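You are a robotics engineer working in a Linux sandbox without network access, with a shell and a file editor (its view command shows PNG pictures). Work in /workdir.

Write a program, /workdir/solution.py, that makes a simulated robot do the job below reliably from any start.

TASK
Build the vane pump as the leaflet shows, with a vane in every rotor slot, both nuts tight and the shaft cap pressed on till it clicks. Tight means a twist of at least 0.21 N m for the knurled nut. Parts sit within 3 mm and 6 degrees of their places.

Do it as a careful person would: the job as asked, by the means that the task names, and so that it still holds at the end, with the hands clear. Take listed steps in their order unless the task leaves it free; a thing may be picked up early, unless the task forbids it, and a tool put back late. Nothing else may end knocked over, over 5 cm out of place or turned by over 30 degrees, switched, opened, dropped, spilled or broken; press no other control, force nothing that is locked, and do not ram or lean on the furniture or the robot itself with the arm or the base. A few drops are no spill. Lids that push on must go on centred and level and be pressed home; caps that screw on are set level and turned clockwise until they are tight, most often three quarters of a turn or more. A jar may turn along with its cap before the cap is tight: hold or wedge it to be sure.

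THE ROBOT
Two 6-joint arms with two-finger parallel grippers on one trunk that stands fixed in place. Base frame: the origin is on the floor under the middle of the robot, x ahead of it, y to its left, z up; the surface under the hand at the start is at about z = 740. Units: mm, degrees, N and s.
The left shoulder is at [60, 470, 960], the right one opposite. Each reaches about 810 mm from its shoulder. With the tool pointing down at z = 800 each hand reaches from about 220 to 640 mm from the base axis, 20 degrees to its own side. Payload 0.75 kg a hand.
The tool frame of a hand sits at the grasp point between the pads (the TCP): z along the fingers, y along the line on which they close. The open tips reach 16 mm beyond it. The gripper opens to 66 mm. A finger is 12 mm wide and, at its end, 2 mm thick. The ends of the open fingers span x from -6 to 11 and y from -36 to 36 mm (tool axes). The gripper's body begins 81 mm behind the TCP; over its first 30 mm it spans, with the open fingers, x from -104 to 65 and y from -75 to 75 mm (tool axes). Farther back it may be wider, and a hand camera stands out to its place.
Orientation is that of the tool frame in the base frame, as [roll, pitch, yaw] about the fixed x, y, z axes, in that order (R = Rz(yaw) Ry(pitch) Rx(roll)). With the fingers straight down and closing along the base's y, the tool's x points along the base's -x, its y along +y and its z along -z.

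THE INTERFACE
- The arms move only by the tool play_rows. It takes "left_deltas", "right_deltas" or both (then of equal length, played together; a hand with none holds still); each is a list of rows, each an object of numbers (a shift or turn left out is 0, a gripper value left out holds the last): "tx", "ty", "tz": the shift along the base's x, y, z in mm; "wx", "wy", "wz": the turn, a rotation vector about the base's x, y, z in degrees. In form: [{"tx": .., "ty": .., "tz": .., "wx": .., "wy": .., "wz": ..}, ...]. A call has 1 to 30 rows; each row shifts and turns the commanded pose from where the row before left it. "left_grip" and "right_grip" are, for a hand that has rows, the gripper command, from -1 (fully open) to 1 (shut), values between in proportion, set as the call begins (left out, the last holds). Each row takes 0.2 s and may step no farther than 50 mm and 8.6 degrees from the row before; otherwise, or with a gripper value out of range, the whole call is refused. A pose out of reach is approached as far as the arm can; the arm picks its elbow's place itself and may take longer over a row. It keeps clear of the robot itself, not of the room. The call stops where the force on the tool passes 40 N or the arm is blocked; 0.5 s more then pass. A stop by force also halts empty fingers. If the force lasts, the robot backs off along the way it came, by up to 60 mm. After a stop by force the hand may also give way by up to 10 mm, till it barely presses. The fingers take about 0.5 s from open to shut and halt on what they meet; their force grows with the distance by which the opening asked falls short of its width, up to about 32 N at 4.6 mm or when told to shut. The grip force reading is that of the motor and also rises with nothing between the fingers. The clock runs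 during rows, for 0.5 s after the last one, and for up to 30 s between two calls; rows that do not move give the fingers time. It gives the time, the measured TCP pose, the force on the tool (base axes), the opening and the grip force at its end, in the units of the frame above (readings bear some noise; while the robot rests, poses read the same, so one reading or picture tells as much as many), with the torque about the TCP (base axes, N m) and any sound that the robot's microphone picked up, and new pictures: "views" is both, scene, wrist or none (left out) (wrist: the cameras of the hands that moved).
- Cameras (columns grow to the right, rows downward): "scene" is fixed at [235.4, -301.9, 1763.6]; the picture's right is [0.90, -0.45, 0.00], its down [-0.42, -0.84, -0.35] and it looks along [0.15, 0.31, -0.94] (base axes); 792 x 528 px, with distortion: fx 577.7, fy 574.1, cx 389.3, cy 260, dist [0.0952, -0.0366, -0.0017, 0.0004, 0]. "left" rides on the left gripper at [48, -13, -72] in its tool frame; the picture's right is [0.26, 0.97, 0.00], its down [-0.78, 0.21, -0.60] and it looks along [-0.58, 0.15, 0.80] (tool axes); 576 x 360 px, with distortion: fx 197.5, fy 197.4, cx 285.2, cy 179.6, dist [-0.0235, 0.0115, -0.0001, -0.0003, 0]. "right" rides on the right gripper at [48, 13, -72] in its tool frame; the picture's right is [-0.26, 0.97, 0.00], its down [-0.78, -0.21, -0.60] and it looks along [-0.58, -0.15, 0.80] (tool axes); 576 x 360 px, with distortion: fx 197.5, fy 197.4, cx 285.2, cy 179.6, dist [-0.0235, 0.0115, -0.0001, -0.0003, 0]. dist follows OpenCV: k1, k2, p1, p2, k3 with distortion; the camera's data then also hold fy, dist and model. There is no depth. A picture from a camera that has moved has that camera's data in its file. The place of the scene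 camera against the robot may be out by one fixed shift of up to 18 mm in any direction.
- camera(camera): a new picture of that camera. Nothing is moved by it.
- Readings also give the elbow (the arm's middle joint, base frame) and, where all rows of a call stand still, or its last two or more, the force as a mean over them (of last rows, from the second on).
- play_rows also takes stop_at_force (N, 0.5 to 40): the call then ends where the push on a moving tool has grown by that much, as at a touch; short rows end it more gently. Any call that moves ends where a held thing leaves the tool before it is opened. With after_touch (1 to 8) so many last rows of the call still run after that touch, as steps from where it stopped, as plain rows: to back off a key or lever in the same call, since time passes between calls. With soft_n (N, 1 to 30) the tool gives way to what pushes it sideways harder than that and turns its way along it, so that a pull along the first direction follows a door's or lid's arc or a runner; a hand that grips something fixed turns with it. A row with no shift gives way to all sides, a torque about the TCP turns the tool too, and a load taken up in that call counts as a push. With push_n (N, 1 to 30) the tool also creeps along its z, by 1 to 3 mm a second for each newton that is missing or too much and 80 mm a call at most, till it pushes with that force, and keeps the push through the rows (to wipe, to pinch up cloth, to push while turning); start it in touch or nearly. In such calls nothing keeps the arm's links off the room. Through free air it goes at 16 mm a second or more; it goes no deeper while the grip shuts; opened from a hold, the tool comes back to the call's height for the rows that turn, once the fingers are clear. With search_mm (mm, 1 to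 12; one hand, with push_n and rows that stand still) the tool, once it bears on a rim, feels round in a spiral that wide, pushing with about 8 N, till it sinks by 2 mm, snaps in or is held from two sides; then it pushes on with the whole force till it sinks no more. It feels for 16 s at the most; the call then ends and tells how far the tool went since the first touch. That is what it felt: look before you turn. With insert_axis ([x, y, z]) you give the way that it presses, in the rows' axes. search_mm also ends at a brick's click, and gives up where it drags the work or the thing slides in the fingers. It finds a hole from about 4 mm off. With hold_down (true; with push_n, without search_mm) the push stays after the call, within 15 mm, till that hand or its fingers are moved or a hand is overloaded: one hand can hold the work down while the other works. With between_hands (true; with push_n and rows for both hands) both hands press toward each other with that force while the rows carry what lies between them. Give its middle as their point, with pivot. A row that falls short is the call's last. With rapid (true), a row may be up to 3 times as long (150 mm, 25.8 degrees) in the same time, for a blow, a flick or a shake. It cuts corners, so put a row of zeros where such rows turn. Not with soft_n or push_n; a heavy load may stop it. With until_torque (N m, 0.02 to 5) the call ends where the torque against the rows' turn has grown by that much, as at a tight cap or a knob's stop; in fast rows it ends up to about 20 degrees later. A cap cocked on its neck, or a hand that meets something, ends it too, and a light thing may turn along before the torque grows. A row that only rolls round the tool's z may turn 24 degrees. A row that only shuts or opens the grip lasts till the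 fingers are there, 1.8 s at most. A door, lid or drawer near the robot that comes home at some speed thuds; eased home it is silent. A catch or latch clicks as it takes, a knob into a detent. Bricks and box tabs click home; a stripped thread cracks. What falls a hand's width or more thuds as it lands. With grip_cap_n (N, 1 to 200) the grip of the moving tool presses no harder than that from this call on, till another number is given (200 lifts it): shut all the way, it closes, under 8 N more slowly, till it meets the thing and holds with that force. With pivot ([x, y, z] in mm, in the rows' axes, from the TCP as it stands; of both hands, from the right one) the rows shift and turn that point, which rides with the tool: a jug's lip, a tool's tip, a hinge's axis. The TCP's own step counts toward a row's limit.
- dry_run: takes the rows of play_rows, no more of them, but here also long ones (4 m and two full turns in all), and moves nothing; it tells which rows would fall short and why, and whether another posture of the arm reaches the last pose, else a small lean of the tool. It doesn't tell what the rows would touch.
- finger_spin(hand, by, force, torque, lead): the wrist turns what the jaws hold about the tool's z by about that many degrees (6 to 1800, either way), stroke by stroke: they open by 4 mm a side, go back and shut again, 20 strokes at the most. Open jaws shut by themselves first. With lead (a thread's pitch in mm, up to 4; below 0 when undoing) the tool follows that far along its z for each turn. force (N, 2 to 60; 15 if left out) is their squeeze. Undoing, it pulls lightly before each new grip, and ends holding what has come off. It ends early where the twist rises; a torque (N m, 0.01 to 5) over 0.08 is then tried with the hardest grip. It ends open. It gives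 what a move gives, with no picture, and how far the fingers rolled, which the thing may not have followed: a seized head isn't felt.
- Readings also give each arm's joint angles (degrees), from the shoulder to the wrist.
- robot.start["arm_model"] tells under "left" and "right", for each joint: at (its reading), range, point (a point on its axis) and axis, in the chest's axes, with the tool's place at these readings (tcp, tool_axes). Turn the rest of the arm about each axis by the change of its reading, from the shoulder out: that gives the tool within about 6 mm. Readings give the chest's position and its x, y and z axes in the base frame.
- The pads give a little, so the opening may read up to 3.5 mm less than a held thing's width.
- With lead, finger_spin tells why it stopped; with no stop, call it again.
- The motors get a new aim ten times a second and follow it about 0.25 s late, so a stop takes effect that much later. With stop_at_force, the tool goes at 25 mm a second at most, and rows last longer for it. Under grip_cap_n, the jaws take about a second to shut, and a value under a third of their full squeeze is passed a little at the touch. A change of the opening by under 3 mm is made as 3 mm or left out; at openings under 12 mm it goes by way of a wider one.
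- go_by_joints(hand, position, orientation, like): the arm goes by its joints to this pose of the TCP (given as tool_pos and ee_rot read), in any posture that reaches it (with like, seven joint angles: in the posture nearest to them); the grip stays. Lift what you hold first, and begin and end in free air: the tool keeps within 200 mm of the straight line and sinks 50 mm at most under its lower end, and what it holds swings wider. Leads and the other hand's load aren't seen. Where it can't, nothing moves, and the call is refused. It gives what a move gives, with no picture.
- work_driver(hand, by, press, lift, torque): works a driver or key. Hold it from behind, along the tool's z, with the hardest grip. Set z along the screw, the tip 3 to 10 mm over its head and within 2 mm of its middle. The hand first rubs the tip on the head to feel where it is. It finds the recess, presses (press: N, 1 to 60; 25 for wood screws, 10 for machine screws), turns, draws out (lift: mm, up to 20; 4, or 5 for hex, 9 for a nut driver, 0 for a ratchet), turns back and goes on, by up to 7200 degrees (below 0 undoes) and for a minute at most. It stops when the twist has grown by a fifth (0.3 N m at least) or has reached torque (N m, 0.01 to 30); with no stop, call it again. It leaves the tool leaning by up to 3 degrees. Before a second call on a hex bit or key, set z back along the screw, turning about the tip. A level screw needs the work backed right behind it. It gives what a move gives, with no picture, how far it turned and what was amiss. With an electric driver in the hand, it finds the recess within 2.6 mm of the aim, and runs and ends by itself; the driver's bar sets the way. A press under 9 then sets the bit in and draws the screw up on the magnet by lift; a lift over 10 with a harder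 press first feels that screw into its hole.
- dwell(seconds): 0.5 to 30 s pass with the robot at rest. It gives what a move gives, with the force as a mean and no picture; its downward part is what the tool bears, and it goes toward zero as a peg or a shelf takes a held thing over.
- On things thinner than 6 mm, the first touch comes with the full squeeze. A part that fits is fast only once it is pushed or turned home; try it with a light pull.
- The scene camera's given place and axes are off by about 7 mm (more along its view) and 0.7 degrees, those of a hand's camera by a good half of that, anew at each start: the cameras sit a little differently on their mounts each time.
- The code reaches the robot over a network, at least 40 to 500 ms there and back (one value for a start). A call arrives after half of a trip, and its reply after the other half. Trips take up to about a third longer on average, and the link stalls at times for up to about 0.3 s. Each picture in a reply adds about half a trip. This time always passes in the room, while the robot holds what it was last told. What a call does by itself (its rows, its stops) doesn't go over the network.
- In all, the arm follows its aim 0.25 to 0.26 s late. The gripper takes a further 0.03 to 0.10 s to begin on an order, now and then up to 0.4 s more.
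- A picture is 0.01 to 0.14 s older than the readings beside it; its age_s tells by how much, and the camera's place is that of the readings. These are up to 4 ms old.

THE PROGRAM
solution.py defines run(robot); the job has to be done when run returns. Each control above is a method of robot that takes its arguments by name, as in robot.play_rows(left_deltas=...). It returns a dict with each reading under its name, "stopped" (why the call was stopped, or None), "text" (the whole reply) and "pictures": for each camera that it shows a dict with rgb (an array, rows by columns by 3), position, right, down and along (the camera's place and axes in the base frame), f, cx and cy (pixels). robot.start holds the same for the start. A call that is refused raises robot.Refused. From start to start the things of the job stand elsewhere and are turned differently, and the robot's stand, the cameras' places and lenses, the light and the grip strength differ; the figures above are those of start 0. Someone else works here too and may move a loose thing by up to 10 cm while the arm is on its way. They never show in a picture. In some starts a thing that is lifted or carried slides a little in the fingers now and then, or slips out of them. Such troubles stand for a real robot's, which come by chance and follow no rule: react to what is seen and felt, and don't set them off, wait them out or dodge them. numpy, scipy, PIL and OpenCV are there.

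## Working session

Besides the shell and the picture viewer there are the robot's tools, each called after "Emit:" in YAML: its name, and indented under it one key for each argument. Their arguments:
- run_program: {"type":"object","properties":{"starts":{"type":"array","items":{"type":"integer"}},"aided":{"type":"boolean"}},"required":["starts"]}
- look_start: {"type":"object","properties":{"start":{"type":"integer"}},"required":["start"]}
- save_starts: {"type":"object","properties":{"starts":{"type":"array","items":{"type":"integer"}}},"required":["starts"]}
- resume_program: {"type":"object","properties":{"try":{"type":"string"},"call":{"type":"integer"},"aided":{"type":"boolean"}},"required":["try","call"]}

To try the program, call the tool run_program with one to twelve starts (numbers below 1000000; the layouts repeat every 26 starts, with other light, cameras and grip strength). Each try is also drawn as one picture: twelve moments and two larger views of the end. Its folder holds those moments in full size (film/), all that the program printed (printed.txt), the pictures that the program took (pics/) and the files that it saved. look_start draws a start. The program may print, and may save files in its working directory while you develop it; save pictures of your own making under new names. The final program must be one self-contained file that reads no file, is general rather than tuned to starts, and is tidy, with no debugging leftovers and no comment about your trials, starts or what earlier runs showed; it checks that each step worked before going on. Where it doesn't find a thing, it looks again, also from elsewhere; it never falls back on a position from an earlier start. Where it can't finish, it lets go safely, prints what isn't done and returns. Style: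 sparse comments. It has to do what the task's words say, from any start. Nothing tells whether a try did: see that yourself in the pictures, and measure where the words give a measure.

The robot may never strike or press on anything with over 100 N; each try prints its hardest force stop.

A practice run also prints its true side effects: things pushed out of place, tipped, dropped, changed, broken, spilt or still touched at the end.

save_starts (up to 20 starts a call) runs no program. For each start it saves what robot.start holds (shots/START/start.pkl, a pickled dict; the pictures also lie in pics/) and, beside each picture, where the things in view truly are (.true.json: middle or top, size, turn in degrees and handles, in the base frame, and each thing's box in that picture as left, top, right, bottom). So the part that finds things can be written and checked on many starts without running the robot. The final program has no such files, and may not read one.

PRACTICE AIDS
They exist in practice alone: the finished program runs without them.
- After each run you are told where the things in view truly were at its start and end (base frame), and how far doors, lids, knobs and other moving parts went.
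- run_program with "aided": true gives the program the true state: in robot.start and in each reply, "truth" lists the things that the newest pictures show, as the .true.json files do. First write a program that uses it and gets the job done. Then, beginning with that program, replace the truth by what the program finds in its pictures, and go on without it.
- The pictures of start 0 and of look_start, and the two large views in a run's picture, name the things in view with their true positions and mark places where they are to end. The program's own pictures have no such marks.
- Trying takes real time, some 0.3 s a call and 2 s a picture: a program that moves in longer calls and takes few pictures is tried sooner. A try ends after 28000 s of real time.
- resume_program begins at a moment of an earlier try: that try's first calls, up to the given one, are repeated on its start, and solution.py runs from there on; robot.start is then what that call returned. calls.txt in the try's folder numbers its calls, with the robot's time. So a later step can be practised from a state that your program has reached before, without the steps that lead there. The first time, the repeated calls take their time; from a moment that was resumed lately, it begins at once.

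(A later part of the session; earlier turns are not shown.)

```bash
cd /workdir; cat src/k_build.py
```

```text
# ---------------------------------------------------------------- the pump, step by step

STROKES = range(-150, -20, 20)
NUT_SEAT, CAP_SEAT, PITCH, SLIP = 51.0, 62.0, 1.25, 840


class Builder(Fitter):
    def __init__(self, robot):
        super().__init__(robot)
        self.mishaps = (Trouble, robot.Refused, ArithmeticError, ValueError)
        self.slots, self.slipped, self.rolled = None, collections.Counter(), collections.Counter()
        self.seats = {thing: Seat(self.base, flat(*at), entries, end) for thing, at, entries, end in (
            (self.pins[0], (*DOWELS[0], -12), (12,), 3),
            (self.pins[1], (*DOWELS[1], -12), (12,), 3),
            (self.bronze, (0, 0, 0), (61, 44), 0),
            (self.shaft, (0, 0, -22), (30, 17, 13), 4),
            (self.rotor, (0, 0, 8), (64, 22), 0),
            (self.ring, (0, 0, 8), (53, 36, 22), 0),
            (self.steel, (0, 0, 30), (42, 31, 14), 0),
            (self.cover, (0, 0, 38), (34, 23, 6), 0),
            (self.nuts[0], (*STUDS[0], STUD_TOP - 2), (2,), -1),
            (self.nuts[1], (*STUDS[1], STUD_TOP - 2), (2,), -1),
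            (self.cap, (0, 0, CAP_SEAT), (10,), 4))}

    def clear_away(self, thing):
        """Moves a loose part that would be out of reach behind the built-up pump."""
        stack = Body([(Shape().block(48, 29, 15, 0, 70), self.base.pose())])
        if thing.known and self.least_pick(thing, thing.pose(), stack) > 3:
            self.lay_handy(thing, self.seats[thing], self.places(thing, self.seats[thing]), True)

    def fit_part(self, thing):
        self.fit(thing, self.seats[thing])

    def fit_pin(self, pin):
        """A pin that no hand can take to the far hole changes hands in the near one."""
        if pin is self.pins[0] and pin.parent is self.tray and self.plan(pin, self.seats[pin]).cost > EASY:
            self.fit(pin, self.seats[self.pins[1]])
        self.fit_part(pin)

    def stroke(self, thing, axis, grips, angles, arms=None):
        """The easiest turn of a thing by the first of angles that suits: cost, arm, first grip, angle.

        grips are tool poses on the axis, by azimuth and tilt."""
        width, best = thing.kind.holds[0].width, (np.inf, None, None, 0)
        for arm in arms or self.arms.values():
            cost = pose_costs(arm.name, axis @ grips, 35 * UP, 0, self.room(thing), width + 14, width)
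            cost += grips[..., 2, 0].clip(0)
            roll = inverse(arm.name, axis @ grips)[..., [3, 5]]
            for k, angle in enumerate(angles):
                steps = [int(np.sign(angle)) * n for n in range(int(abs(angle) / 10 + 0.9) + 1)]
                total = np.max([np.roll(cost, -n, 0) for n in steps], 0) + 0.15 * k
                jumps = np.abs(np.diff([np.roll(roll, -n, 0) for n in steps], axis=0))
                jumps = np.nan_to_num(jumps).max((0, -1), initial=0)
                total += np.where(jumps < 45, (jumps / 45) ** 2, np.inf)
                i = np.unravel_index(total.argmin(), total.shape)
                best = min(best, (total[i], arm, grips[i], angle), key=lambda b: b[0])
        return best

    def wind(self, arm, axis, start, angle, free=False, step=8.0, **options):
        """Takes the tool from the pose start round a vertical axis."""
        n = int(abs(angle) / step) + 1
        turns = np.array([flat(yaw=angle * k / n) for k in range(1, n + 1)])
        path = inverse(arm.name, axis @ turns @ inv(axis) @ start)
        if np.isnan(path).any():
            raise Trouble(f'the {arm.name} hand cannot make the turn')
        return arm.follow(path, free, **options)

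    def take_hold(self, axis, grip, angle, arm, width):
        """Brings the open fingers round a thing that is to be turned, and returns the hands that watch."""
        self.travel(arm, raised(axis.pose() @ grip, 26))
        poses = [axis.pose() @ flat(yaw=angle * k) @ grip for k in (0.5, 0, 1)]
        eyes = self.watch(arm, xf(axis.pose() @ grip, PINCH), poses)
        self.look([arm], self.base)
        arm.line(axis.pose() @ grip, 7, wait=2, **arm.fingers(width + 14))
        self.look([arm], self.base)
        arm.trim(axis.pose() @ grip, across=1.3, height=2)
        return eyes

    def rotor_yaw(self):
        return wrap(yaw_of(self.rotor.M), 60)

    def turn_rotor(self, yaw):
        """Turns the rotor, by the top of its shaft, to a yaw within the play that both have."""
        axis, width, way = Seat(self.base, flat()), SHAFT.holds[0].width, np.sign(yaw - self.rotor_yaw())
        _, arm, grip, angle = self.stroke(self.shaft, axis.pose(), pinches(SWEEP, 60), [20 * way])
        if not arm:
            raise Trouble('no hand can turn the shaft')
        eyes = self.take_hold(axis, grip, angle, arm, width)
        arm.grip(0, 4)
        for _ in range(5 * arm.spans(width)):
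            self.wind(arm, axis.pose(), arm.pose(), np.clip(yaw - self.rotor_yaw() + 2 * way, -7, 7))
            self.rotor.doubt((0.1, 0.1, 0, 0, 0, 4))
            self.look(eyes, self.base)
            log('   rotor %.1f' % self.rotor_yaw(), '%.2f' % self.rotor.score, true_of('slotted rotor', self.rotor.middle()))
            if (yaw - self.rotor_yaw()) * way < 1.5:
                self.wind(arm, axis.pose(), arm.pose(), -2.5 * way)
                break
        self.release(arm, width + 12)
        arm.line(raised(arm.pose(), 30), 8)

    def slot(self, k, yaw=0.0):
        """The seat of a vane, which may enter leaning so that the fingers miss the shaft and the studs."""
        R = rz(60 * k + yaw)
        roomy = abs(wrap(yaw_of(self.rotor.M) + 60 * k, 180)) < 30
        ways = [(abs(side) / 15 + out / 35 + abs(spin) / 15 + 0.3 * (end > 13), R @ (side, out, spin), end)
                for side, out, spin in grid((0, 6, -6), (0, 7, 14, 21)[:3 + roomy], (0, 4, -4))
                for end in (13, 17.5) if end > 13 or not side and out < 8 * roomy + 1]
        return Seat(self.rotor, frame(R @ (16.6 if roomy else 16.1, 0, 0), R), (22,), 13, R @ (0.25, 0, 0), ways=ways)

    def share_slots(self):
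        """Gives each vane the slot that it is most easily taken to."""
        costs = np.zeros((6, 6))
        for k in range(6):
            places = self.places(self.vanes[0], self.slot(k))
            costs[:, k] = [min(self.plan(vane, self.slot(k), places).cost, 4) for vane in self.vanes]
        log(costs.round(1))
        self.slots = dict(zip(self.vanes, linear_sum_assignment(costs)[1]))

    def handiest_yaw(self, vane):
        """The rotor's yaw at which the vane's slot is easiest to get at; None if the present one will do."""
        @functools.cache
        def cost(yaw):
            seat = self.slot(self.slots[vane], 0 if yaw is None else yaw - self.rotor_yaw())
            least = min(costs.min() + hold.price for (_, hold), costs in self.places(vane, seat).items())
            return least + 0.6 * (yaw is not None)

        return min((None, 0, 7, -7), key=cost) if cost(None) > 2 else None

    def fit_vane(self, vane):
        if not self.slots:
            self.share_slots()
        yaw = self.handiest_yaw(vane)
        if yaw is not None:
            self.turn_rotor(yaw)
        self.fit(vane, self.slot(self.slots[vane]))

    def square_rotor(self, rotor):
        for _ in range(2):
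            rotor.doubt((0.1, 0.1, 0, 0, 0, 2))
            self.look_at(rotor.middle(), 120, self.base)
            log('   rotor %.1f' % self.rotor_yaw(), true_of('slotted rotor', self.rotor.middle()))
            if abs(self.rotor_yaw()) < 3.5:
                return
            self.turn_rotor(0)

    def start_nut(self, nut):
        """Sets a nut on the tip of its stud and gives it the first turn."""
        arm, seat = self.fetch(nut, self.seats[nut])
        grips = np.array([[flat(yaw=a) @ inv(nut.M)] for a in SWEEP])
        _, _, grip, angle = self.stroke(nut, seat.pose(), grips, STROKES, [arm])
        if angle:
            seat = seat.turned(grip @ nut.M)
        eyes = self.line_up(arm, seat, [seat.pose() @ flat(yaw=angle * k) @ inv(nut.M) for k in (0.5, 1)])
        self.lower(seat, eyes)
        self.wind(arm, seat.pose(), self.above(arm, seat, 0), angle, push=2)
        self.let_go(seat, eyes)

    def tighten(self, nut):
        """Runs a nut down its stud, stroke by stroke, until it is so tight that the fingers keep slipping on it."""
        axis, hold, firm = Seat(self.base, flat(*nut.M[:2, 3])), NUT.holds[0], -60 / (1 + self.rolled[nut])
        _, arm, grip, widest = self.stroke(nut, axis.pose(NUT_SEAT), pinches(SWEEP, hold.height + 0.5),
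                                           [firm] if self.rolled[nut] else STROKES)
        if not arm:
            raise Trouble('no hand can turn the nut')
        log('stroke', arm.name, widest)
        eyes = self.take_hold(axis, raised(grip, nut.M[2, 3]), widest, arm, hold.width)
        easy, lead = [0.5] * 3, np.zeros(3)
        for k in range(int(3500 / -widest + SLIP / -firm) + 8):
            snug, pivot = self.slipped[nut] > 0 or nut.M[2, 3] < NUT_SEAT + 1, shifted(axis.pose(), lead)
            angle = max(widest, firm) if snug else widest
            reply = self.wind(arm, pivot, raised(pivot, nut.M[2, 3]) @ grip, angle,
                              push=2.0 * (nut.M[2, 3] > STUD_TOP - 3), wait=3, **arm.fingers(0))
            if not arm.spans(hold.width):
                self.rolled[nut] += snug
                raise Trouble('the fingers have rolled off the nut')
            # On a tight nut the wrist bears more twist and trails its aim.
            short = delta(axis.pose() @ flat(yaw=angle) @ grip, arm.pose())[5]
            effort = short / 1.6 + reply[arm.name + '_moment'][2] / 0.2
            nut.M[2, 3] = max(nut.M[2, 3] + PITCH * angle / 360, NUT_SEAT)
            if nut.M[2, 3] > NUT_SEAT + 1.5:
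                easy.append(effort)
            elif nut.M[2, 3] == NUT_SEAT or effort > np.median(easy) + 0.8:
                self.slipped[nut] -= angle
            log('   NUT', k, 'z %.1f' % nut.M[2, 3], 'o %.1f' % arm.hand.opening, 'short %.1f' % short, 'effort %.1f' % effort, self.slipped[nut], S(lead), S(reply[arm.name + '_force'], 0), true_of('knurled nut', nut.middle()))
            if self.slipped[nut] >= SLIP:
                break
            self.wind(arm, pivot, raised(pivot, nut.M[2, 3]) @ flat(yaw=angle) @ grip, -angle, wait=3,
                      **arm.fingers(hold.width + 14))
            miss = xf(arm.pose(), PINCH) - xf(axis.pose(nut.M[2, 3]) @ grip, PINCH)
            lead = np.clip(lead - 0.5 * miss, -5, 5)
            if k % 4 == 1:
                self.gauge(nut, eyes)
        self.release(arm, hold.width + 14)
        arm.line(raised(arm.pose(), 40), 8)
        self.gauge(nut, eyes)
        if self.slipped[nut] < SLIP or nut.score < 0.35:
            raise Trouble('the nut is not tight')

    def gauge(self, nut, eyes):
        """Sees how far down its stud a nut is."""
        nut.doubt((0.1, 0.1, 0.9, 0.2, 0.2, 0))
        self.look(eyes, self.base)
        log('      seen %.1f' % nut.M[2, 3], '%.2f' % nut.score, true_of('knurled nut', nut.middle()))
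        if nut.M[2, 3] > NUT_SEAT + 2:
            self.slipped[nut] = 0

    def fit_nut(self, nut):
        if nut.parent is not self.base or nut in self.begun:
            self.start_nut(nut)
        self.tighten(nut)

    def fit_cap(self, cap):
        """Sets the cap on the shaft and presses it down till it clicks."""
        if self.clicked and cap.parent is self.base and self.seats[cap].holds(cap):
            return
        arm, seat = self.fetch(cap, self.seats[cap])
        eyes = self.line_up(arm, seat)
        self.clicked = False
        self.lower(seat, eyes)
        for push in (5, 9, 13, 17, 22, 27):
            if not self.clicked:
                self.see_load(eyes, self.base, jolt=3)
                log('   CAP', push, S(seat.offset(cap)))
                arm.line(self.above(arm, seat, 0), 2, free=False, push=push)
        self.let_go(seat, eyes)
        if not self.clicked:
            raise Trouble('the cap has not clicked')

    def steps(self):
        """The leaflet's steps: what each is called, what does it, and its part."""
        def fitting(*things):
            return [(f'fitting the {thing.kind.name}', self.fit_part, thing) for thing in things]

        return ([(f'fitting dowel pin {k + 1}', self.fit_pin, pin) for k, pin in enumerate(self.pins)]
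                + fitting(self.bronze, self.shaft, self.rotor, self.ring)
                + [(f'fitting vane {k + 1}', self.fit_vane, vane) for k, vane in enumerate(self.vanes)]
                + [('squaring the rotor', self.square_rotor, self.rotor)]
                + fitting(self.steel, self.cover)
                + [(f'tightening nut {k + 1}', self.fit_nut, nut) for k, nut in enumerate(self.nuts)]
                + [('pressing the cap on', self.fit_cap, self.cap)])

    def do(self, name, step, thing):
        for attempt in range(6):
            try:
                if attempt:
                    self.recover(thing)
                return step(thing)
            except Lost:
                raise
            except self.mishaps as trouble:
                log(traceback.format_exc()[-1500:]) if not isinstance(trouble, Trouble) else None
                print(f'{name}: {trouble}')
        raise Trouble(f'{name}: given up')

    def prepare(self):
        self.survey()
        for thing in (*self.nuts, self.cap, self.cover):
            self.do(f'moving the {thing.kind.name}', self.clear_away, thing)

    def withdraw(self):
        for arm in self.arms.values():
            try:
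                self.free_hand(arm)
                self.go_home(arm)
            except self.mishaps as trouble:
                print(trouble)


def run(robot):
    builder = Builder(robot)
    steps = builder.steps()
    try:
        builder.prepare()
        while steps:
            builder.do(*steps[0])
            steps.pop(0)
    except builder.mishaps as trouble:
        print(trouble)
    builder.withdraw()
    print('Not done: ' + ', '.join(name for name, _, _ in steps) if steps else 'The pump is built.')
```

```bash
cd /workdir; cat src/j_hands.py; cat runs/055_start1039/printed.txt
```

```text
# ---------------------------------------------------------------- picking and fitting

Plan = collections.namedtuple('Plan', 'cost arm hold grip seat', defaults=(np.inf, None, None, None, None))
EASY = 1.3
HOVER = 28.0
PROBES = (0, 2, -2, 3.5, -3.5, 0, 1, -1)


@dataclasses.dataclass(eq=False)
class Seat:
    """Where a thing belongs, on a parent or on the table.

    entries are the heights above it at which the thing meets something; it is let go at the height end.
    It comes down from the side that drift points to. ways are its choices of price, lean and end."""
    parent: Thing
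    M: np.ndarray
    entries: tuple = (0,)
    end: float = 0.0
    drift: tuple = (0, 0, 0)
    lean: tuple = (0, 0, 0)
    ways: tuple = ()

    def pose(self, height=0.0):
        shift = UP * height + np.multiply(self.drift, max(height - self.entries[0] - 4, 0))
        return (self.parent.pose() if self.parent else np.eye(4)) @ moved(self.M, np.r_[shift, self.lean])

    def turned(self, M):
        return dataclasses.replace(self, M=self.M @ M)

    def choices(self):
        return [(price, dataclasses.replace(self, lean=lean, end=end)) for price, lean, end in self.ways] or [(0, self)]

    def offset(self, thing):
        """How a thing lies against the seat: shift and turn in the axes of a level seat."""
        M = inv(self.parent.pose()) @ thing.pose() if self.parent else thing.pose()
        return local_delta(self.M, moved(M, -np.r_[0, 0, 0, self.lean]))

    def holds(self, thing, height=2.8):
        """Whether a thing is in line with the seat and at most a height above it."""
        off = self.offset(thing)
        return thing.known and norm(off[:2]) < 3.5 and -4 < off[2] < height


def approach_way(pose):
    """The direction nearest to straight up that keeps a thing midway between the fingers."""
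    way = UP - pose[:3, 1] * pose[2, 1]
    return way / norm(way)


def pairing(pick, place, hold):
    """Cost of each grip at the pick, with the best like side for it at the place."""
    barred = np.where((TILTS < hold.tilts[0]) | (TILTS > hold.tilts[1]), np.inf, 0)
    return pick + place.min(-3, keepdims=True) + np.maximum(10 - TILTS, 0) / 60 + barred + hold.price


class Fitter(Cell):
    def __init__(self, robot):
        super().__init__(robot)
        self.seats, self.begun, self.shunned = {}, {}, collections.Counter()

    def pick_costs(self, arm, thing, pose, hold, more=Body()):
        """Costs by skew, like side, azimuth and tilt; more is something else that is in the way."""
        grips, room = grip_poses(thing.kind, hold), self.room(thing) + more
        return np.array([price + pose_costs(arm.name, pose @ skew @ grips, 45 * UP, thing.kind.weight, room,
                                            hold.wide, hold.width)
                         for price, skew in skews(thing.kind, hold)])

    def least_pick(self, thing, pose, more=Body()):
        return min(self.pick_costs(arm, thing, pose, hold, more).min() + hold.price + self.shunned[thing, arm, hold]
                   for arm in self.arms.values() for hold in thing.kind.holds if hold.suits(pose))

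    def place_costs(self, arm, kind, seat, hold, room):
        """Costs by the seat's choice, like side, azimuth and tilt."""
        return np.array([price + pose_costs(arm.name, way.pose(way.end) @ grip_poses(kind, hold),
                                            (way.pose(way.entries[0] + HOVER) - way.pose(way.end))[:3, 3], kind.weight,
                                            room, hold.width - 1, hold.loose) for price, way in seat.choices()])

    def places(self, thing, seat):
        """The costs of putting a thing on a seat, by arm and hold."""
        room = self.room(thing)
        return {(arm, hold): self.place_costs(arm, thing.kind, seat, hold, room) + self.shunned[thing, arm, hold]
                for arm in self.arms.values() for hold in thing.kind.holds
                if (not hold.spare if seat.parent else hold.suits(thing.pose()))}

    def plan(self, thing, seat, places=None, pose=None, former=Plan()):
        """How a thing is best taken from pose to its seat, which is turned to suit the grip."""
        kind, best, pose = thing.kind, Plan(), thing.pose() if pose is None else pose
        for (arm, hold), place in (places or self.places(thing, seat)).items():
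            if place.min() + hold.price >= best.cost + 0.3 or not hold.suits(pose):
                continue
            cost = pairing(self.pick_costs(arm, thing, pose, hold), place.min(0), hold)
            grips = grip_poses(kind, hold)
            askew = np.array([skew @ grips for _, skew in skews(kind, hold)])
            if former.arm is arm:
                cost -= 0.3 * (np.abs(askew - former.grip).max((-2, -1)) < 1e-6)
            i = np.unravel_index(cost.argmin(), cost.shape)
            if cost[i] < best.cost:
                way, side = np.unravel_index(place[..., i[2], i[3]].argmin(), place.shape[:2])
                turned = seat.choices()[way][1].turned(grips[side, i[2], i[3]] @ inv(grips[i[1:]]))
                best = Plan(cost[i], arm, hold, askew[i], turned)
        return best

    def free_spots(self, thing, rest, period):
        """Poses for a thing in a rest on free parts of the table, and how cramped each is."""
        points = np.array(grid(range(280, 601, 40), range(-400, 401, 40), [TABLE]), float)
        reach = xf(rest, thing.kind.shape.skin)[:, 0].max()
        gaps = np.min([s.distance(points + UP * 8) for s in self.room(thing).solids], 0) - reach
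        yaws = range(0, period or 1, 20)
        return (np.array([flat(*p, yaw) @ rest for p in points[gaps > 22] for yaw in yaws]),
                np.repeat(crowding(gaps[gaps > 22], 22, 110), len(yaws)))

    def layover(self, thing, rest, seat, places):
        """The cost of changing the grip at a free spot of the table, and that spot."""
        kind = thing.kind
        spots, cramped = self.free_spots(thing, rest, kind.period if tilt_of(rest) < 45 else 360)
        legs = np.full((2, len(spots)), np.inf)
        for arm, hold in itertools.product(self.arms.values(), kind.holds):
            first, second = hold.suits(thing.pose()), (arm, hold) in places and hold.suits(rest)
            clear = above_ground(kind, hold, rest)
            if clear.any() and (first or second):
                there = np.full((len(spots), *clear.shape), np.inf, np.float32)
                grips = grip_poses(kind, hold)[clear]
                there[:, clear] = pose_costs(arm.name, spots[:, None] @ grips, 45 * UP, kind.weight)
                if first:
                    pick = self.pick_costs(arm, thing, thing.pose(), hold).min(0)
                    legs[0] = np.minimum(legs[0], pairing(pick, there, hold).min((1, 2, 3)))
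                if second:
                    legs[1] = np.minimum(legs[1], pairing(there, places[arm, hold].min(0), hold).min((1, 2, 3)))
        hoped, best = legs.sum(0), (np.inf, None)
        for i in np.argsort(hoped + 0.7 * cramped + norm(spots[:, :3, 3] - thing.middle(), axis=1) / 2000)[:90:3]:
            if hoped[i] < best[0] - 0.25:
                spot = Seat(None, spots[i])
                cost = self.plan(thing, spot).cost + self.plan(thing, seat, places, spots[i]).cost
                best = min(best, (cost, spot), key=lambda b: b[0])
        return best

    def over(self, thing, grip, height):
        pose = thing.pose() @ grip
        return shifted(pose, approach_way(pose) * height)

    def confirm(self, arm, thing):
        self.look([arm], thing)
        if thing.score < 0.38:
            thing.unsettle(1.5, 0, 0, 2)
            arm.hand.loosen()
            thing.size = 0.0
            if not self.world.observe(self.views[arm], arm.hand.camera, [thing], 0.48):
                raise Trouble(f'the {thing.kind.name} is not where it was')

    def reach_round(self, arm, thing, grip, clear):
        """Lowers the open fingers round a thing, starting over whenever one of them lands on it."""
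        for _ in range(3):
            self.confirm(arm, thing)
            arm.line(self.over(thing, grip, clear - 3), 3)
            arm.trim(self.over(thing, grip, clear - 3), across=1.2, height=3)
            arm.line(self.over(thing, grip, 1.5), 5, free=False)
            self.look([arm], thing)
            arm.trim(self.over(thing, grip, 0.5), across=1.3, tries=2, free=False)
            if (arm.pose() - self.over(thing, grip, 0))[2, 3] < 3.5:
                return True
            arm.line(self.over(thing, grip, clear + 3), 4, free=False)
            thing.unsettle(1.5, 0, 0, 1.5)
        return False

    def grasp(self, thing, seat, places=None):
        """Takes hold of a thing for its seat: the arm, and the seat turned to suit the grip."""
        kind, plan, root, places = thing.kind, Plan(), thing.root(), places or self.places(thing, seat)
        for _ in range(4):
            former, plan = plan, self.plan(thing, seat, places, former=plan)
            _, arm, hold, grip, turned = plan
            if not arm:
                raise Trouble(f'no hand can take the {kind.name} to its place')
            clear = kind.depth(hold) + 6
            back = self.over(thing, grip, clear + 10) @ flat(8, 0, -35)
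            if former.arm is arm and norm(delta(arm.pose(), back)) < 25:
                break
            self.travel(arm, back)
            if root is not self.base:
                root.unsettle(2.1, *np.multiply(LEANS.get(root.kind, (0, 0)), 0.7), 1)
            self.confirm(arm, thing)
            if not self.identify(arm, thing):
                raise Trouble(f'the {kind.name} is not the plate that lies there')
        self.make_room(arm, [self.over(thing, grip, h) for h in (0, 40)])
        arm.line(self.over(thing, grip, clear), 10, wait=1, **arm.fingers(hold.wide))
        arrived = self.reach_round(arm, thing, grip, clear)
        if arrived and hold.height < 1:
            arm.line(self.over(thing, grip, -2), 2, free=False)
        if arrived:
            arm.grip(0, 4)
        if not arrived or not arm.spans(hold.width):
            arm.grip(hold.wide)
            self.shunned.update({(thing, arm, h): 0.5 for h in (kind.holds if not arrived else [hold])})
            raise Trouble(f'the fingers missed the {kind.name}')
        arm.take_up(thing, hold)
        self.look([arm])
        return arm, turned

    def pick(self, thing, seat, places=None):
        """Grasps a thing and lifts it, easing it out if it jams in its hole."""
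        place = thing.parent, thing.M
        arm, seat = self.grasp(thing, seat, places)
        self.begun.pop(thing, None)
        start = arm.pose()
        for tries in range(4):
            if tries:
                arm.line(start, 4, free=False)
                arm.sway(start, raised(start, 20), thing.M[:3, 3], 0.5 * tries, pace=1)
            arm.line(raised(start, 40), 8)
            self.see_load([arm])
            if (arm.pose() - start)[2, 3] > 20:
                return arm, seat
        arm.line(start, 4, free=False)
        self.shunned[thing, arm, arm.hold] += 0.7
        thing.put(*place, IN_PLACE)
        self.release(arm, arm.hold.wide)
        arm.line(raised(start, 40), 8)
        raise Trouble(f'the {thing.kind.name} is stuck')

    def see_load(self, eyes, *focus, jolt=1.0):
        """Looks, and checks that the first of the hands still has its load."""
        arm = eyes[0]
        if not arm.spans(arm.hold.width):
            raise Trouble(f'the {arm.load.kind.name} has slipped from the fingers')
        self.look(eyes, *focus, jolt=jolt)

    def topple(self, plate):
        """Pushes a plate that stands on its long edge over onto its foot, and finds it again."""
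        push = -45 * plate.pose()[:3, 2] * (1, 1, 0)
        starts = flat(*(plate.middle() - 0.6 * push)[:2], TABLE) @ pinches(SWEEP, 46).reshape(-1, 4, 4)
        costs = {arm: pose_costs(arm.name, starts, 35 * UP, 0, self.room(), 0, 0)
                 + pose_costs(arm.name, frame(push) @ starts, 35 * UP, 0, self.room(plate), 0, 0)
                 for arm in self.arms.values()}
        arm = min(costs, key=lambda a: costs[a].min())
        if costs[arm].min() == np.inf:
            raise Trouble(f'no hand can lay the {plate.kind.name} flat')
        start = starts[costs[arm].argmin()]
        self.travel(arm, raised(start, 35))
        arm.grip(0, 4)
        for shift in (0 * push, push, push + 35 * UP):
            arm.line(shifted(start, shift), 5, free=False)
        arm.grip(OPEN)
        plate.put(None, shifted(plate.pose(), push), np.zeros(6))
        self.locate(plate)

    def slides(self, plate):
        """Poses on the table that a plate can be slid to in a straight line, with their costs, the cheapest first."""
        pose, room, slides = plate.pose(), self.room(plate), []
        body = Body([(plate.kind.shape, raised(pose, 3))])
        for azimuth in range(0, 360, 20):
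            shifts = np.outer(range(0, 161, 10), rz(azimuth)[:, 0])
            gaps = body.clearance(np.array([frame(shift) for shift in shifts]), room)
            for shift in shifts[np.minimum.accumulate(gaps > min(gaps[0], 3) - 2)][4::3]:
                end = plate.kind.level(shifted(pose, shift), TABLE)
                slides.append((self.least_pick(plate, end) + norm(shift) / 200, end))
        return sorted(slides, key=lambda s: s[0])

    def drag(self, plate, cost):
        """Slides a plate, by the shut fingertips in its bore, to where taking it costs less; and finds it again."""
        def bore(pose):
            return frame(xf(pose, UP * plate.kind.height * (pose[2, 2] > 0)))

        hooks, room, best = pinches(SWEEP, -4).reshape(-1, 4, 4), self.room(plate), (cost - 1, None, None, None)
        for (price, end), arm in itertools.product(self.slides(plate), self.arms.values()):
            if price < best[0]:
                way = np.linspace(bore(plate.pose()), bore(end), 3)[:, None] @ hooks
                total = price + pose_costs(arm.name, way, 30 * UP, 0, room, 0, 0).max(0) + np.abs(hooks[:, 2, 0])
                best = min(best, (total.min(), arm, hooks[total.argmin()], end), key=lambda b: b[0])
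        _, arm, hook, end = best
        log('drag %.1f -> %.1f' % (cost, best[0]), S(plate.middle(), 0), arm and (arm.name, S(end[:3, 3], 0), tilt_of(hook)))
        if not arm:
            return
        self.make_room(arm, [bore(plate.pose()) @ hook, bore(end) @ hook])
        arm.grip(0, 4)
        self.travel(arm, raised(bore(plate.pose()) @ hook, 30))
        self.look([arm], plate)
        arm.line(raised(bore(plate.pose()) @ hook, 12), 6)
        self.look([arm], plate)
        arm.trim(raised(bore(plate.pose()) @ hook, 9), across=1.2, height=2)
        for pose in plate.pose(), end:
            arm.line(bore(pose) @ hook, 4, free=False, push=5)
        arm.line(raised(arm.pose(), 40), 6, free=False)
        arm.grip(OPEN)
        plate.put(None, end, np.zeros(6))
        plate.fell = True
        self.locate(plate)

    def lay_handy(self, thing, seat, places, anyway=False):
< truncated lines 288-358 >
... seat.parent)

    def line_up(self, arm, seat, later=()):
        """Brings the load to above where it enters, and returns its hand and the one that watches."""
        entry = seat.entries[0]
        self.travel(arm, self.above(arm, seat, entry + HOVER))
        self.see_load([arm], seat.parent)
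        poses = [self.above(arm, seat, h) for h in (entry + 3, seat.end, entry + 40)]
        eyes = self.watch(arm, seat.pose(entry)[:3, 3], poses + list(later))
        self.begun[arm.load] = seat
        self.see_load(eyes, seat.parent)
        for height, step in ((11, 8), (4, 3)):
            arm.line(self.above(arm, seat, entry + height), step)
            self.see_load(eyes, seat.parent)
        self.aim_at(seat, entry + 3, eyes)
        return eyes

    def probes(self, thing, seat):
        """The seat, shifted to and fro along the line on which the thing's place over it is least sure."""
        M, A = self.world.relative(seat.parent, thing)
        J = M[:2, :3] @ A[:3]
        spreads, ways = np.linalg.eigh(J @ self.world.P @ J.T)
        way = np.r_[ways[:, 1], 0] * np.clip(2 * np.sqrt(spreads[1]), 0.6, 1)
        log('   probes %.2f' % np.sqrt(spreads[1]), S(way))
        return (dataclasses.replace(seat, M=shifted(seat.M, way * shift)) for shift in PROBES)

    def lower(self, seat, eyes):
        """Works the load down to where it is let go, backing off wherever it catches."""
        arm, stalls, tries, slack, probes = eyes[0], 0, 0, 0.0, None
        thing = arm.load
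        off = seat.offset(thing)
        while off[2] > seat.end + 1:
            height = off[2]
            ahead = max([e for e in seat.entries if e < height + 4], default=-np.inf)
            step = 4.5 if height < ahead + 4 else min(max(height - ahead - 2, 4.5), 14)
            start, goal = (self.above(arm, seat, h - slack) for h in (height, max(height - step, seat.end - 2)))
            twist = 0.6 * stalls * bool(thing.kind.period)
            arm.sway(start, goal, thing.M[:3, 3], 0.8 + 0.5 * stalls, twist, step / 6.5)
            if seat.parent is self.rotor:
                self.rotor.doubt((0.05, 0.05, 0, 0, 0, 1))
            self.see_load(eyes, seat.parent, jolt=3)
            off = seat.offset(thing)
            log('   off', S(off))
            stalls, slack = (stalls + 1, min(slack + 2.5, 7.5)) if height - off[2] < 1.2 else (0, slack / 2)
            perched = norm(off[:2]) > 1.2 and any(abs(off[2] - e) < 2 for e in seat.entries)
            askew = norm(off[3:5]) > thing.kind.slant
            grace = 1 if not stalls else 1.5 if seat.end > 15 else 2.8
            if off[2] < seat.end + grace and not perched and (seat.end > 0 or not askew):
                break
            if stalls > (0 if perched else 2) or askew:
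                stalls, tries, slack = 0, tries + 1, slack / 3
                if tries > len(PROBES):
                    raise Trouble(f'the {thing.kind.name} does not go in')
                if thing.kind in SMALL and off[2] > seat.entries[0] - 2.5 and not perched:
                    probes = probes or self.probes(thing, seat)
                    seat = next(probes)
                back = min(off[2] + 5 + 4 * askew * (tries - 1), max(off[2], seat.entries[0]) + 5)
                arm.line(self.above(arm, seat, back), 3, free=False)
                self.see_load(eyes, seat.parent, jolt=3)
                self.aim_at(seat, back - 1, eyes)
                off = seat.offset(thing)

    def release(self, arm, opening):
        arm.drop()
        arm.relax()
        arm.grip(opening)

    def flush(self, vane, eyes):
        """Whether a steep view has a vane's colour in its slot and none round about; None without such a view."""
        marks = grid((-3, 0, 3), [0], [0]) + grid((-3, 1, 5), (-5.5, 5.5), [0]) + grid((-9, 11.5), [0], [0])
        points = xf(vane.pose() @ flat(z=22.4), marks)
        for arm in eyes:
            view, camera = self.views[arm], arm.hand.camera
            C, ray = xf(inv(camera.pose()), points), camera.pose()[:3, 3] - points[1]
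            shown = view.shows(C) & ~hidden(self.world.solids_but(camera, VANE, RING, ROTOR), np.zeros(3), C)
            if ray[2] > 0.5 * norm(ray) and norm(ray) < 200 and shown[:3].sum() > 1 and shown[3:].sum() > 4:
                brown = view.sample(view.likeness('brown'), C) > 0.8
                log('   flush', arm.name, shown * 1, brown * 1)
                return brown[:3][shown[:3]].mean() > 0.6 and (brown & shown)[3:].sum() < 2
        return None

    def on_seat(self, thing, seat, eyes):
        """Whether the latest pictures, or more of them, have a thing on its seat."""
        if seat.parent is not self.rotor:
            shown = thing.score > 0.35
            if shown and thing.score < 0.58:
                scores = (thing.score for _ in self.looks_round(thing.middle(), 135, thing))
                shown = next(scores, 1) > 0.45 or next(scores, 0) > 0.45
            return shown and seat.holds(thing) and norm(seat.offset(thing)[3:5]) < 2.5
        for arms in itertools.chain([eyes], ([arm] for arm in self.looks_round(seat.pose(22)[:3, 3], 125, self.base))):
            thing.M = seat.M
            if self.flush(thing, arms):
                return True
        return False

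    def let_go(self, seat, eyes):
        """Leaves the load on its seat, and checks that it is there."""
        arm = eyes[0]
        thing, hold, seat = arm.load, arm.hold, dataclasses.replace(seat, lean=(0, 0, 0))
        left = inv(seat.parent.pose()) @ thing.pose()
        self.release(arm, hold.loose)
        thing.put(seat.parent, seat.M, (0.3, 0.3, 1.5, 0.7, 0.7, 1.5 * thing.oriented()))
        try:
            arm.line(raised(arm.pose(), thing.kind.depth(hold) + 25), 8)
            self.look(eyes, thing)
            log('   seated', S(seat.offset(thing)), '%.2f' % thing.score, true_of(thing.kind.name, thing.middle()))
            if not self.on_seat(thing, seat, eyes):
                raise Trouble(f'the {thing.kind.name} is not on its seat')
        except Trouble:
            thing.put(seat.parent, left, IN_PLACE)
            raise
        self.fix(thing, seat)

    def fix(self, thing, seat):
        self.begun.pop(thing, None)
        thing.put(seat.parent, seat.M @ flat(yaw=seat.offset(thing)[5]), [0.2] * 5 + [0.7 * thing.oriented()])

    def put_in(self, arm, seat):
        eyes = self.line_up(arm, seat)
        self.lower(seat, eyes)
        self.let_go(seat, eyes)

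    def set_down(self, arm, spot):
        thing, hold = arm.load, arm.hold
        self.make_room(arm, [self.above(arm, spot, 0)])
        self.travel(arm, self.above(arm, spot, 35))
        self.see_load([arm])
        for height in (8, 3, -2, -4):
            arm.line(self.above(arm, spot, height), 4, free=height > 5)
            if height < 0 and (thing.middle() - xf(spot.pose(height + 3), thing.kind.middle))[2] > 0:
                break
        thing.put(None, thing.kind.level(thing.pose(), TABLE), np.zeros(6))
        thing.unsettle(3, *FIRM, 3)
        thing.fell = True
        self.release(arm, hold.wide)
        arm.line(raised(arm.pose(), thing.kind.depth(hold) + 35), 8)
        self.confirm(arm, thing)

    def threaded(self, thing):
        """Whether a thing has entered its seat so far that it stays there when it is let go."""
        return thing in self.begun and self.begun[thing].holds(thing, self.begun[thing].entries[0] - 4)

    def fit(self, thing, seat):
        """Takes a thing to its seat; a plate that has stuck on its way down is worked on from there."""
        if thing.root() is self.base and thing not in self.begun and norm((thing.pose() - seat.pose())[:3, 3]) < 3:
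            return
        if seat.entries[0] < 32 or not self.threaded(thing):
            return self.put_in(*self.fetch(thing, seat))
        seat = self.begun[thing]
        arm, _ = self.grasp(thing, seat)
        eyes = self.watch(arm, thing.middle(), [arm.pose(), self.above(arm, seat, seat.end), raised(arm.pose(), 40)])
        self.lower(seat, eyes)
        self.let_go(seat, eyes)

    def holes(self, thing):
        """The free places in the tray and in the pump body that take a thing."""
        holes = [Seat(self.tray, M, (26 - M[2, 3],), 3) for kind, M in TRAY_PLACES if kind is thing.kind]
        holes += [seat for part, seat in self.seats.items() if part is thing or part.kind is thing.kind is PIN]
        return [hole for hole in holes if not any(hole.holds(t) for t in self.world.known() if t is not thing)]

    def put_away(self, arm):
        """Leaves the load wherever that is easiest: a slender one in a hole, others on the table."""
        thing, hold, room, slender = arm.load, arm.hold, self.room(), arm.load.kind in SLENDER
        self.shunned[thing, arm, hold] += 0.7
        self.begun.pop(thing, None)
        spots, cramped = self.free_spots(thing, hold.rest, 360)
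        spots[:, 2, 3] -= min(hand_body(hold.wide).clearance(spots[:1] @ inv(thing.M), Body())[0], 0)
        poses = spots @ inv(thing.M)
        easy = np.argsort(pose_costs(arm.name, poses, 45 * UP, arm.weight) + cramped)[:200]
        costs = cramped[easy] + pose_costs(arm.name, poses[easy], 45 * UP, arm.weight, room, hold.width, hold.wide)
        choices = [(costs[i] + 5 * slender, Seat(None, spots[easy[i]])) for i in np.argsort(costs)[:12:4]]
        for hole in self.holes(thing) * slender:
            seats = [hole.turned(flat(yaw=yaw)) for yaw in range(0, 360, thing.kind.period or 10)]
            poses = np.array([self.above(arm, seat, seat.end) for seat in seats])
            costs = pose_costs(arm.name, poses, 60 * UP, arm.weight, room, hold.width, hold.loose)
            choices.append((costs.min() + 2 * (hole.parent is self.base), seats[costs.argmin()]))
        for cost, seat in sorted(choices, key=lambda c: c[0]):
            if cost < np.inf and self.go(arm, self.above(arm, seat, seat.entries[0] + 35)):
                return (self.put_in if seat.parent else self.set_down)(arm, seat)
        self.go_home(self.other(arm))
        raise Trouble(f'there is nowhere to leave the {thing.kind.name}')

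    def free_hand(self, arm):
        """Takes a hand out of the work and leaves what it still holds in a safe place."""
        thing = arm.load
        if thing and not arm.spans(arm.hold.width):
            thing.put(None, thing.pose(), np.zeros(6))
            thing.known, thing.fell = False, True
            arm.drop()
        elif thing and self.threaded(thing):
            parent = self.begun[thing].parent
            thing.put(parent, inv(parent.pose()) @ thing.pose(), IN_PLACE)
            self.release(arm, arm.hold.loose)
        if not arm.load and arm.asked < arm.hand.opening:
            self.release(arm, arm.hand.opening + 8)
        foot = min(thing.pose()[2, 3], arm.pose()[2, 3] - 20) if arm.load else arm.pose()[2, 3] - 16
        rise = min(BODY_TOP + 85 - foot, 85)
        clear = raised(arm.pose(), rise)
        if rise > 0 and norm((clear - self.base.pose())[:2, 3]) < 70 and arm.straight(clear) is not None:
            arm.line(clear, 5, free=False)
        if arm.load:
            self.put_away(arm)
        elif arm.hand.opening < 10:
            arm.grip(30)

    def stuck_poses(self, thing, seat):
        """Poses, with their doubts, that a thing over a seat may come to rest in; the seat itself is the first."""
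        sigma = np.array([1, 1, 1.5, 3, 3, 2 * bool(thing.kind.period)])
        heights = np.arange(0, np.clip(seat.offset(thing)[2], 0, seat.entries[0] + 3) + 2, 4)
        poses = [(raised(seat.M, height), sigma * (1 if height else 0.4)) for height in heights]
        if seat.parent is self.rotor:
            # A vane may tip outward onto the ring with its foot in the slot.
            out = seat.M[:3, 3] / norm(seat.M[:3, 3])
            for lean in range(22, 75, 12):
                tip = np.r_[(15 + lean / 10) * UP - (lean - 11) / 8 * out, lean * np.cross(UP, out)]
                poses.append((moved(seat.M, tip), (1.5, 0.6, 1.5, 3, 6, 2)))
        return poses

    def found_in(self, thing, seat):
        """Looks whether a thing that was last over a seat has come down on it, or has stuck on its way there."""
        seat, last = dataclasses.replace(seat, lean=(0, 0, 0), drift=(0, 0, 0)), thing.pose()
        near = norm(seat.offset(thing)[:2]) < (12 if thing.kind in (PIN, VANE) else 45)
        guesses = [(seat.parent, *pose) for pose in self.stuck_poses(thing, seat)]
        scores, thing.known = np.zeros((0, len(guesses))), False
        for arm in self.looks_round(seat.pose(thing.kind.height)[:3, 3], 130, seat.parent) if near else ():
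            scores = np.vstack([scores, np.zeros(len(guesses))])
            for k, guess in enumerate(guesses):
                thing.put(*guess)
                scores[-1, k] = (self.world.match(self.views[arm], arm.hand.camera, [thing]) or (None, 0.4))[1]
            log('   in', S(scores[-1], 2))
            thing.put(*guesses[0])
            if seat.parent is self.rotor and self.flush(thing, [arm]):
                self.fix(thing, seat)
                return True
            thing.known = False
        scores = scores.min(0, initial=min(len(scores), 1))
        scores[0] += 0.03
        if scores.max() > (0.63 if seat.parent is self.rotor else 0.45):
            thing.put(*guesses[scores.argmax()])
            self.look([arm], thing)
            if seat.holds(thing) and self.on_seat(thing, seat, [arm]):
                self.fix(thing, seat)
                return True
            if seat.parent is not self.rotor or not seat.holds(thing):
                return True
        thing.put(None, last, np.zeros(6))
        thing.known, thing.fell = False, True
        return False

    def recover(self, thing):
        """Frees the hands after trouble with a thing, and finds out where it is."""
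        for arm in self.arms.values():
            self.free_hand(arm)
        if thing in self.begun:
            if self.found_in(thing, self.begun[thing]):
                return
            del self.begun[thing]
        elif thing.known and thing.root() is self.base and (thing.kind is not NUT or self.borne_out(thing)):
            return
        if thing.known or not any(self.found_in(thing, hole) for hole in self.holes(thing)):
            self.locate(thing)
        if not thing.parent and thing in self.seats and self.seats[thing].holds(thing):
            self.fix(thing, self.seats[thing])


fitting vane 1: the vane is not on its seat
fitting vane 1: the vane is not where it was
fitting vane 1: no hand can take the vane to its place
fitting vane 1: the vane is not where it was
fitting vane 1: no hand can take the vane to its place
fitting vane 1: the vane is not where it was
fitting vane 1: given up
Not done: fitting vane 1, fitting vane 2, fitting vane 3, fitting vane 4, fitting vane 5, fitting vane 6, squaring the rotor, fitting the steel plate, fitting the cover, tightening nut 1, tightening nut 2, pressing the cap on
```

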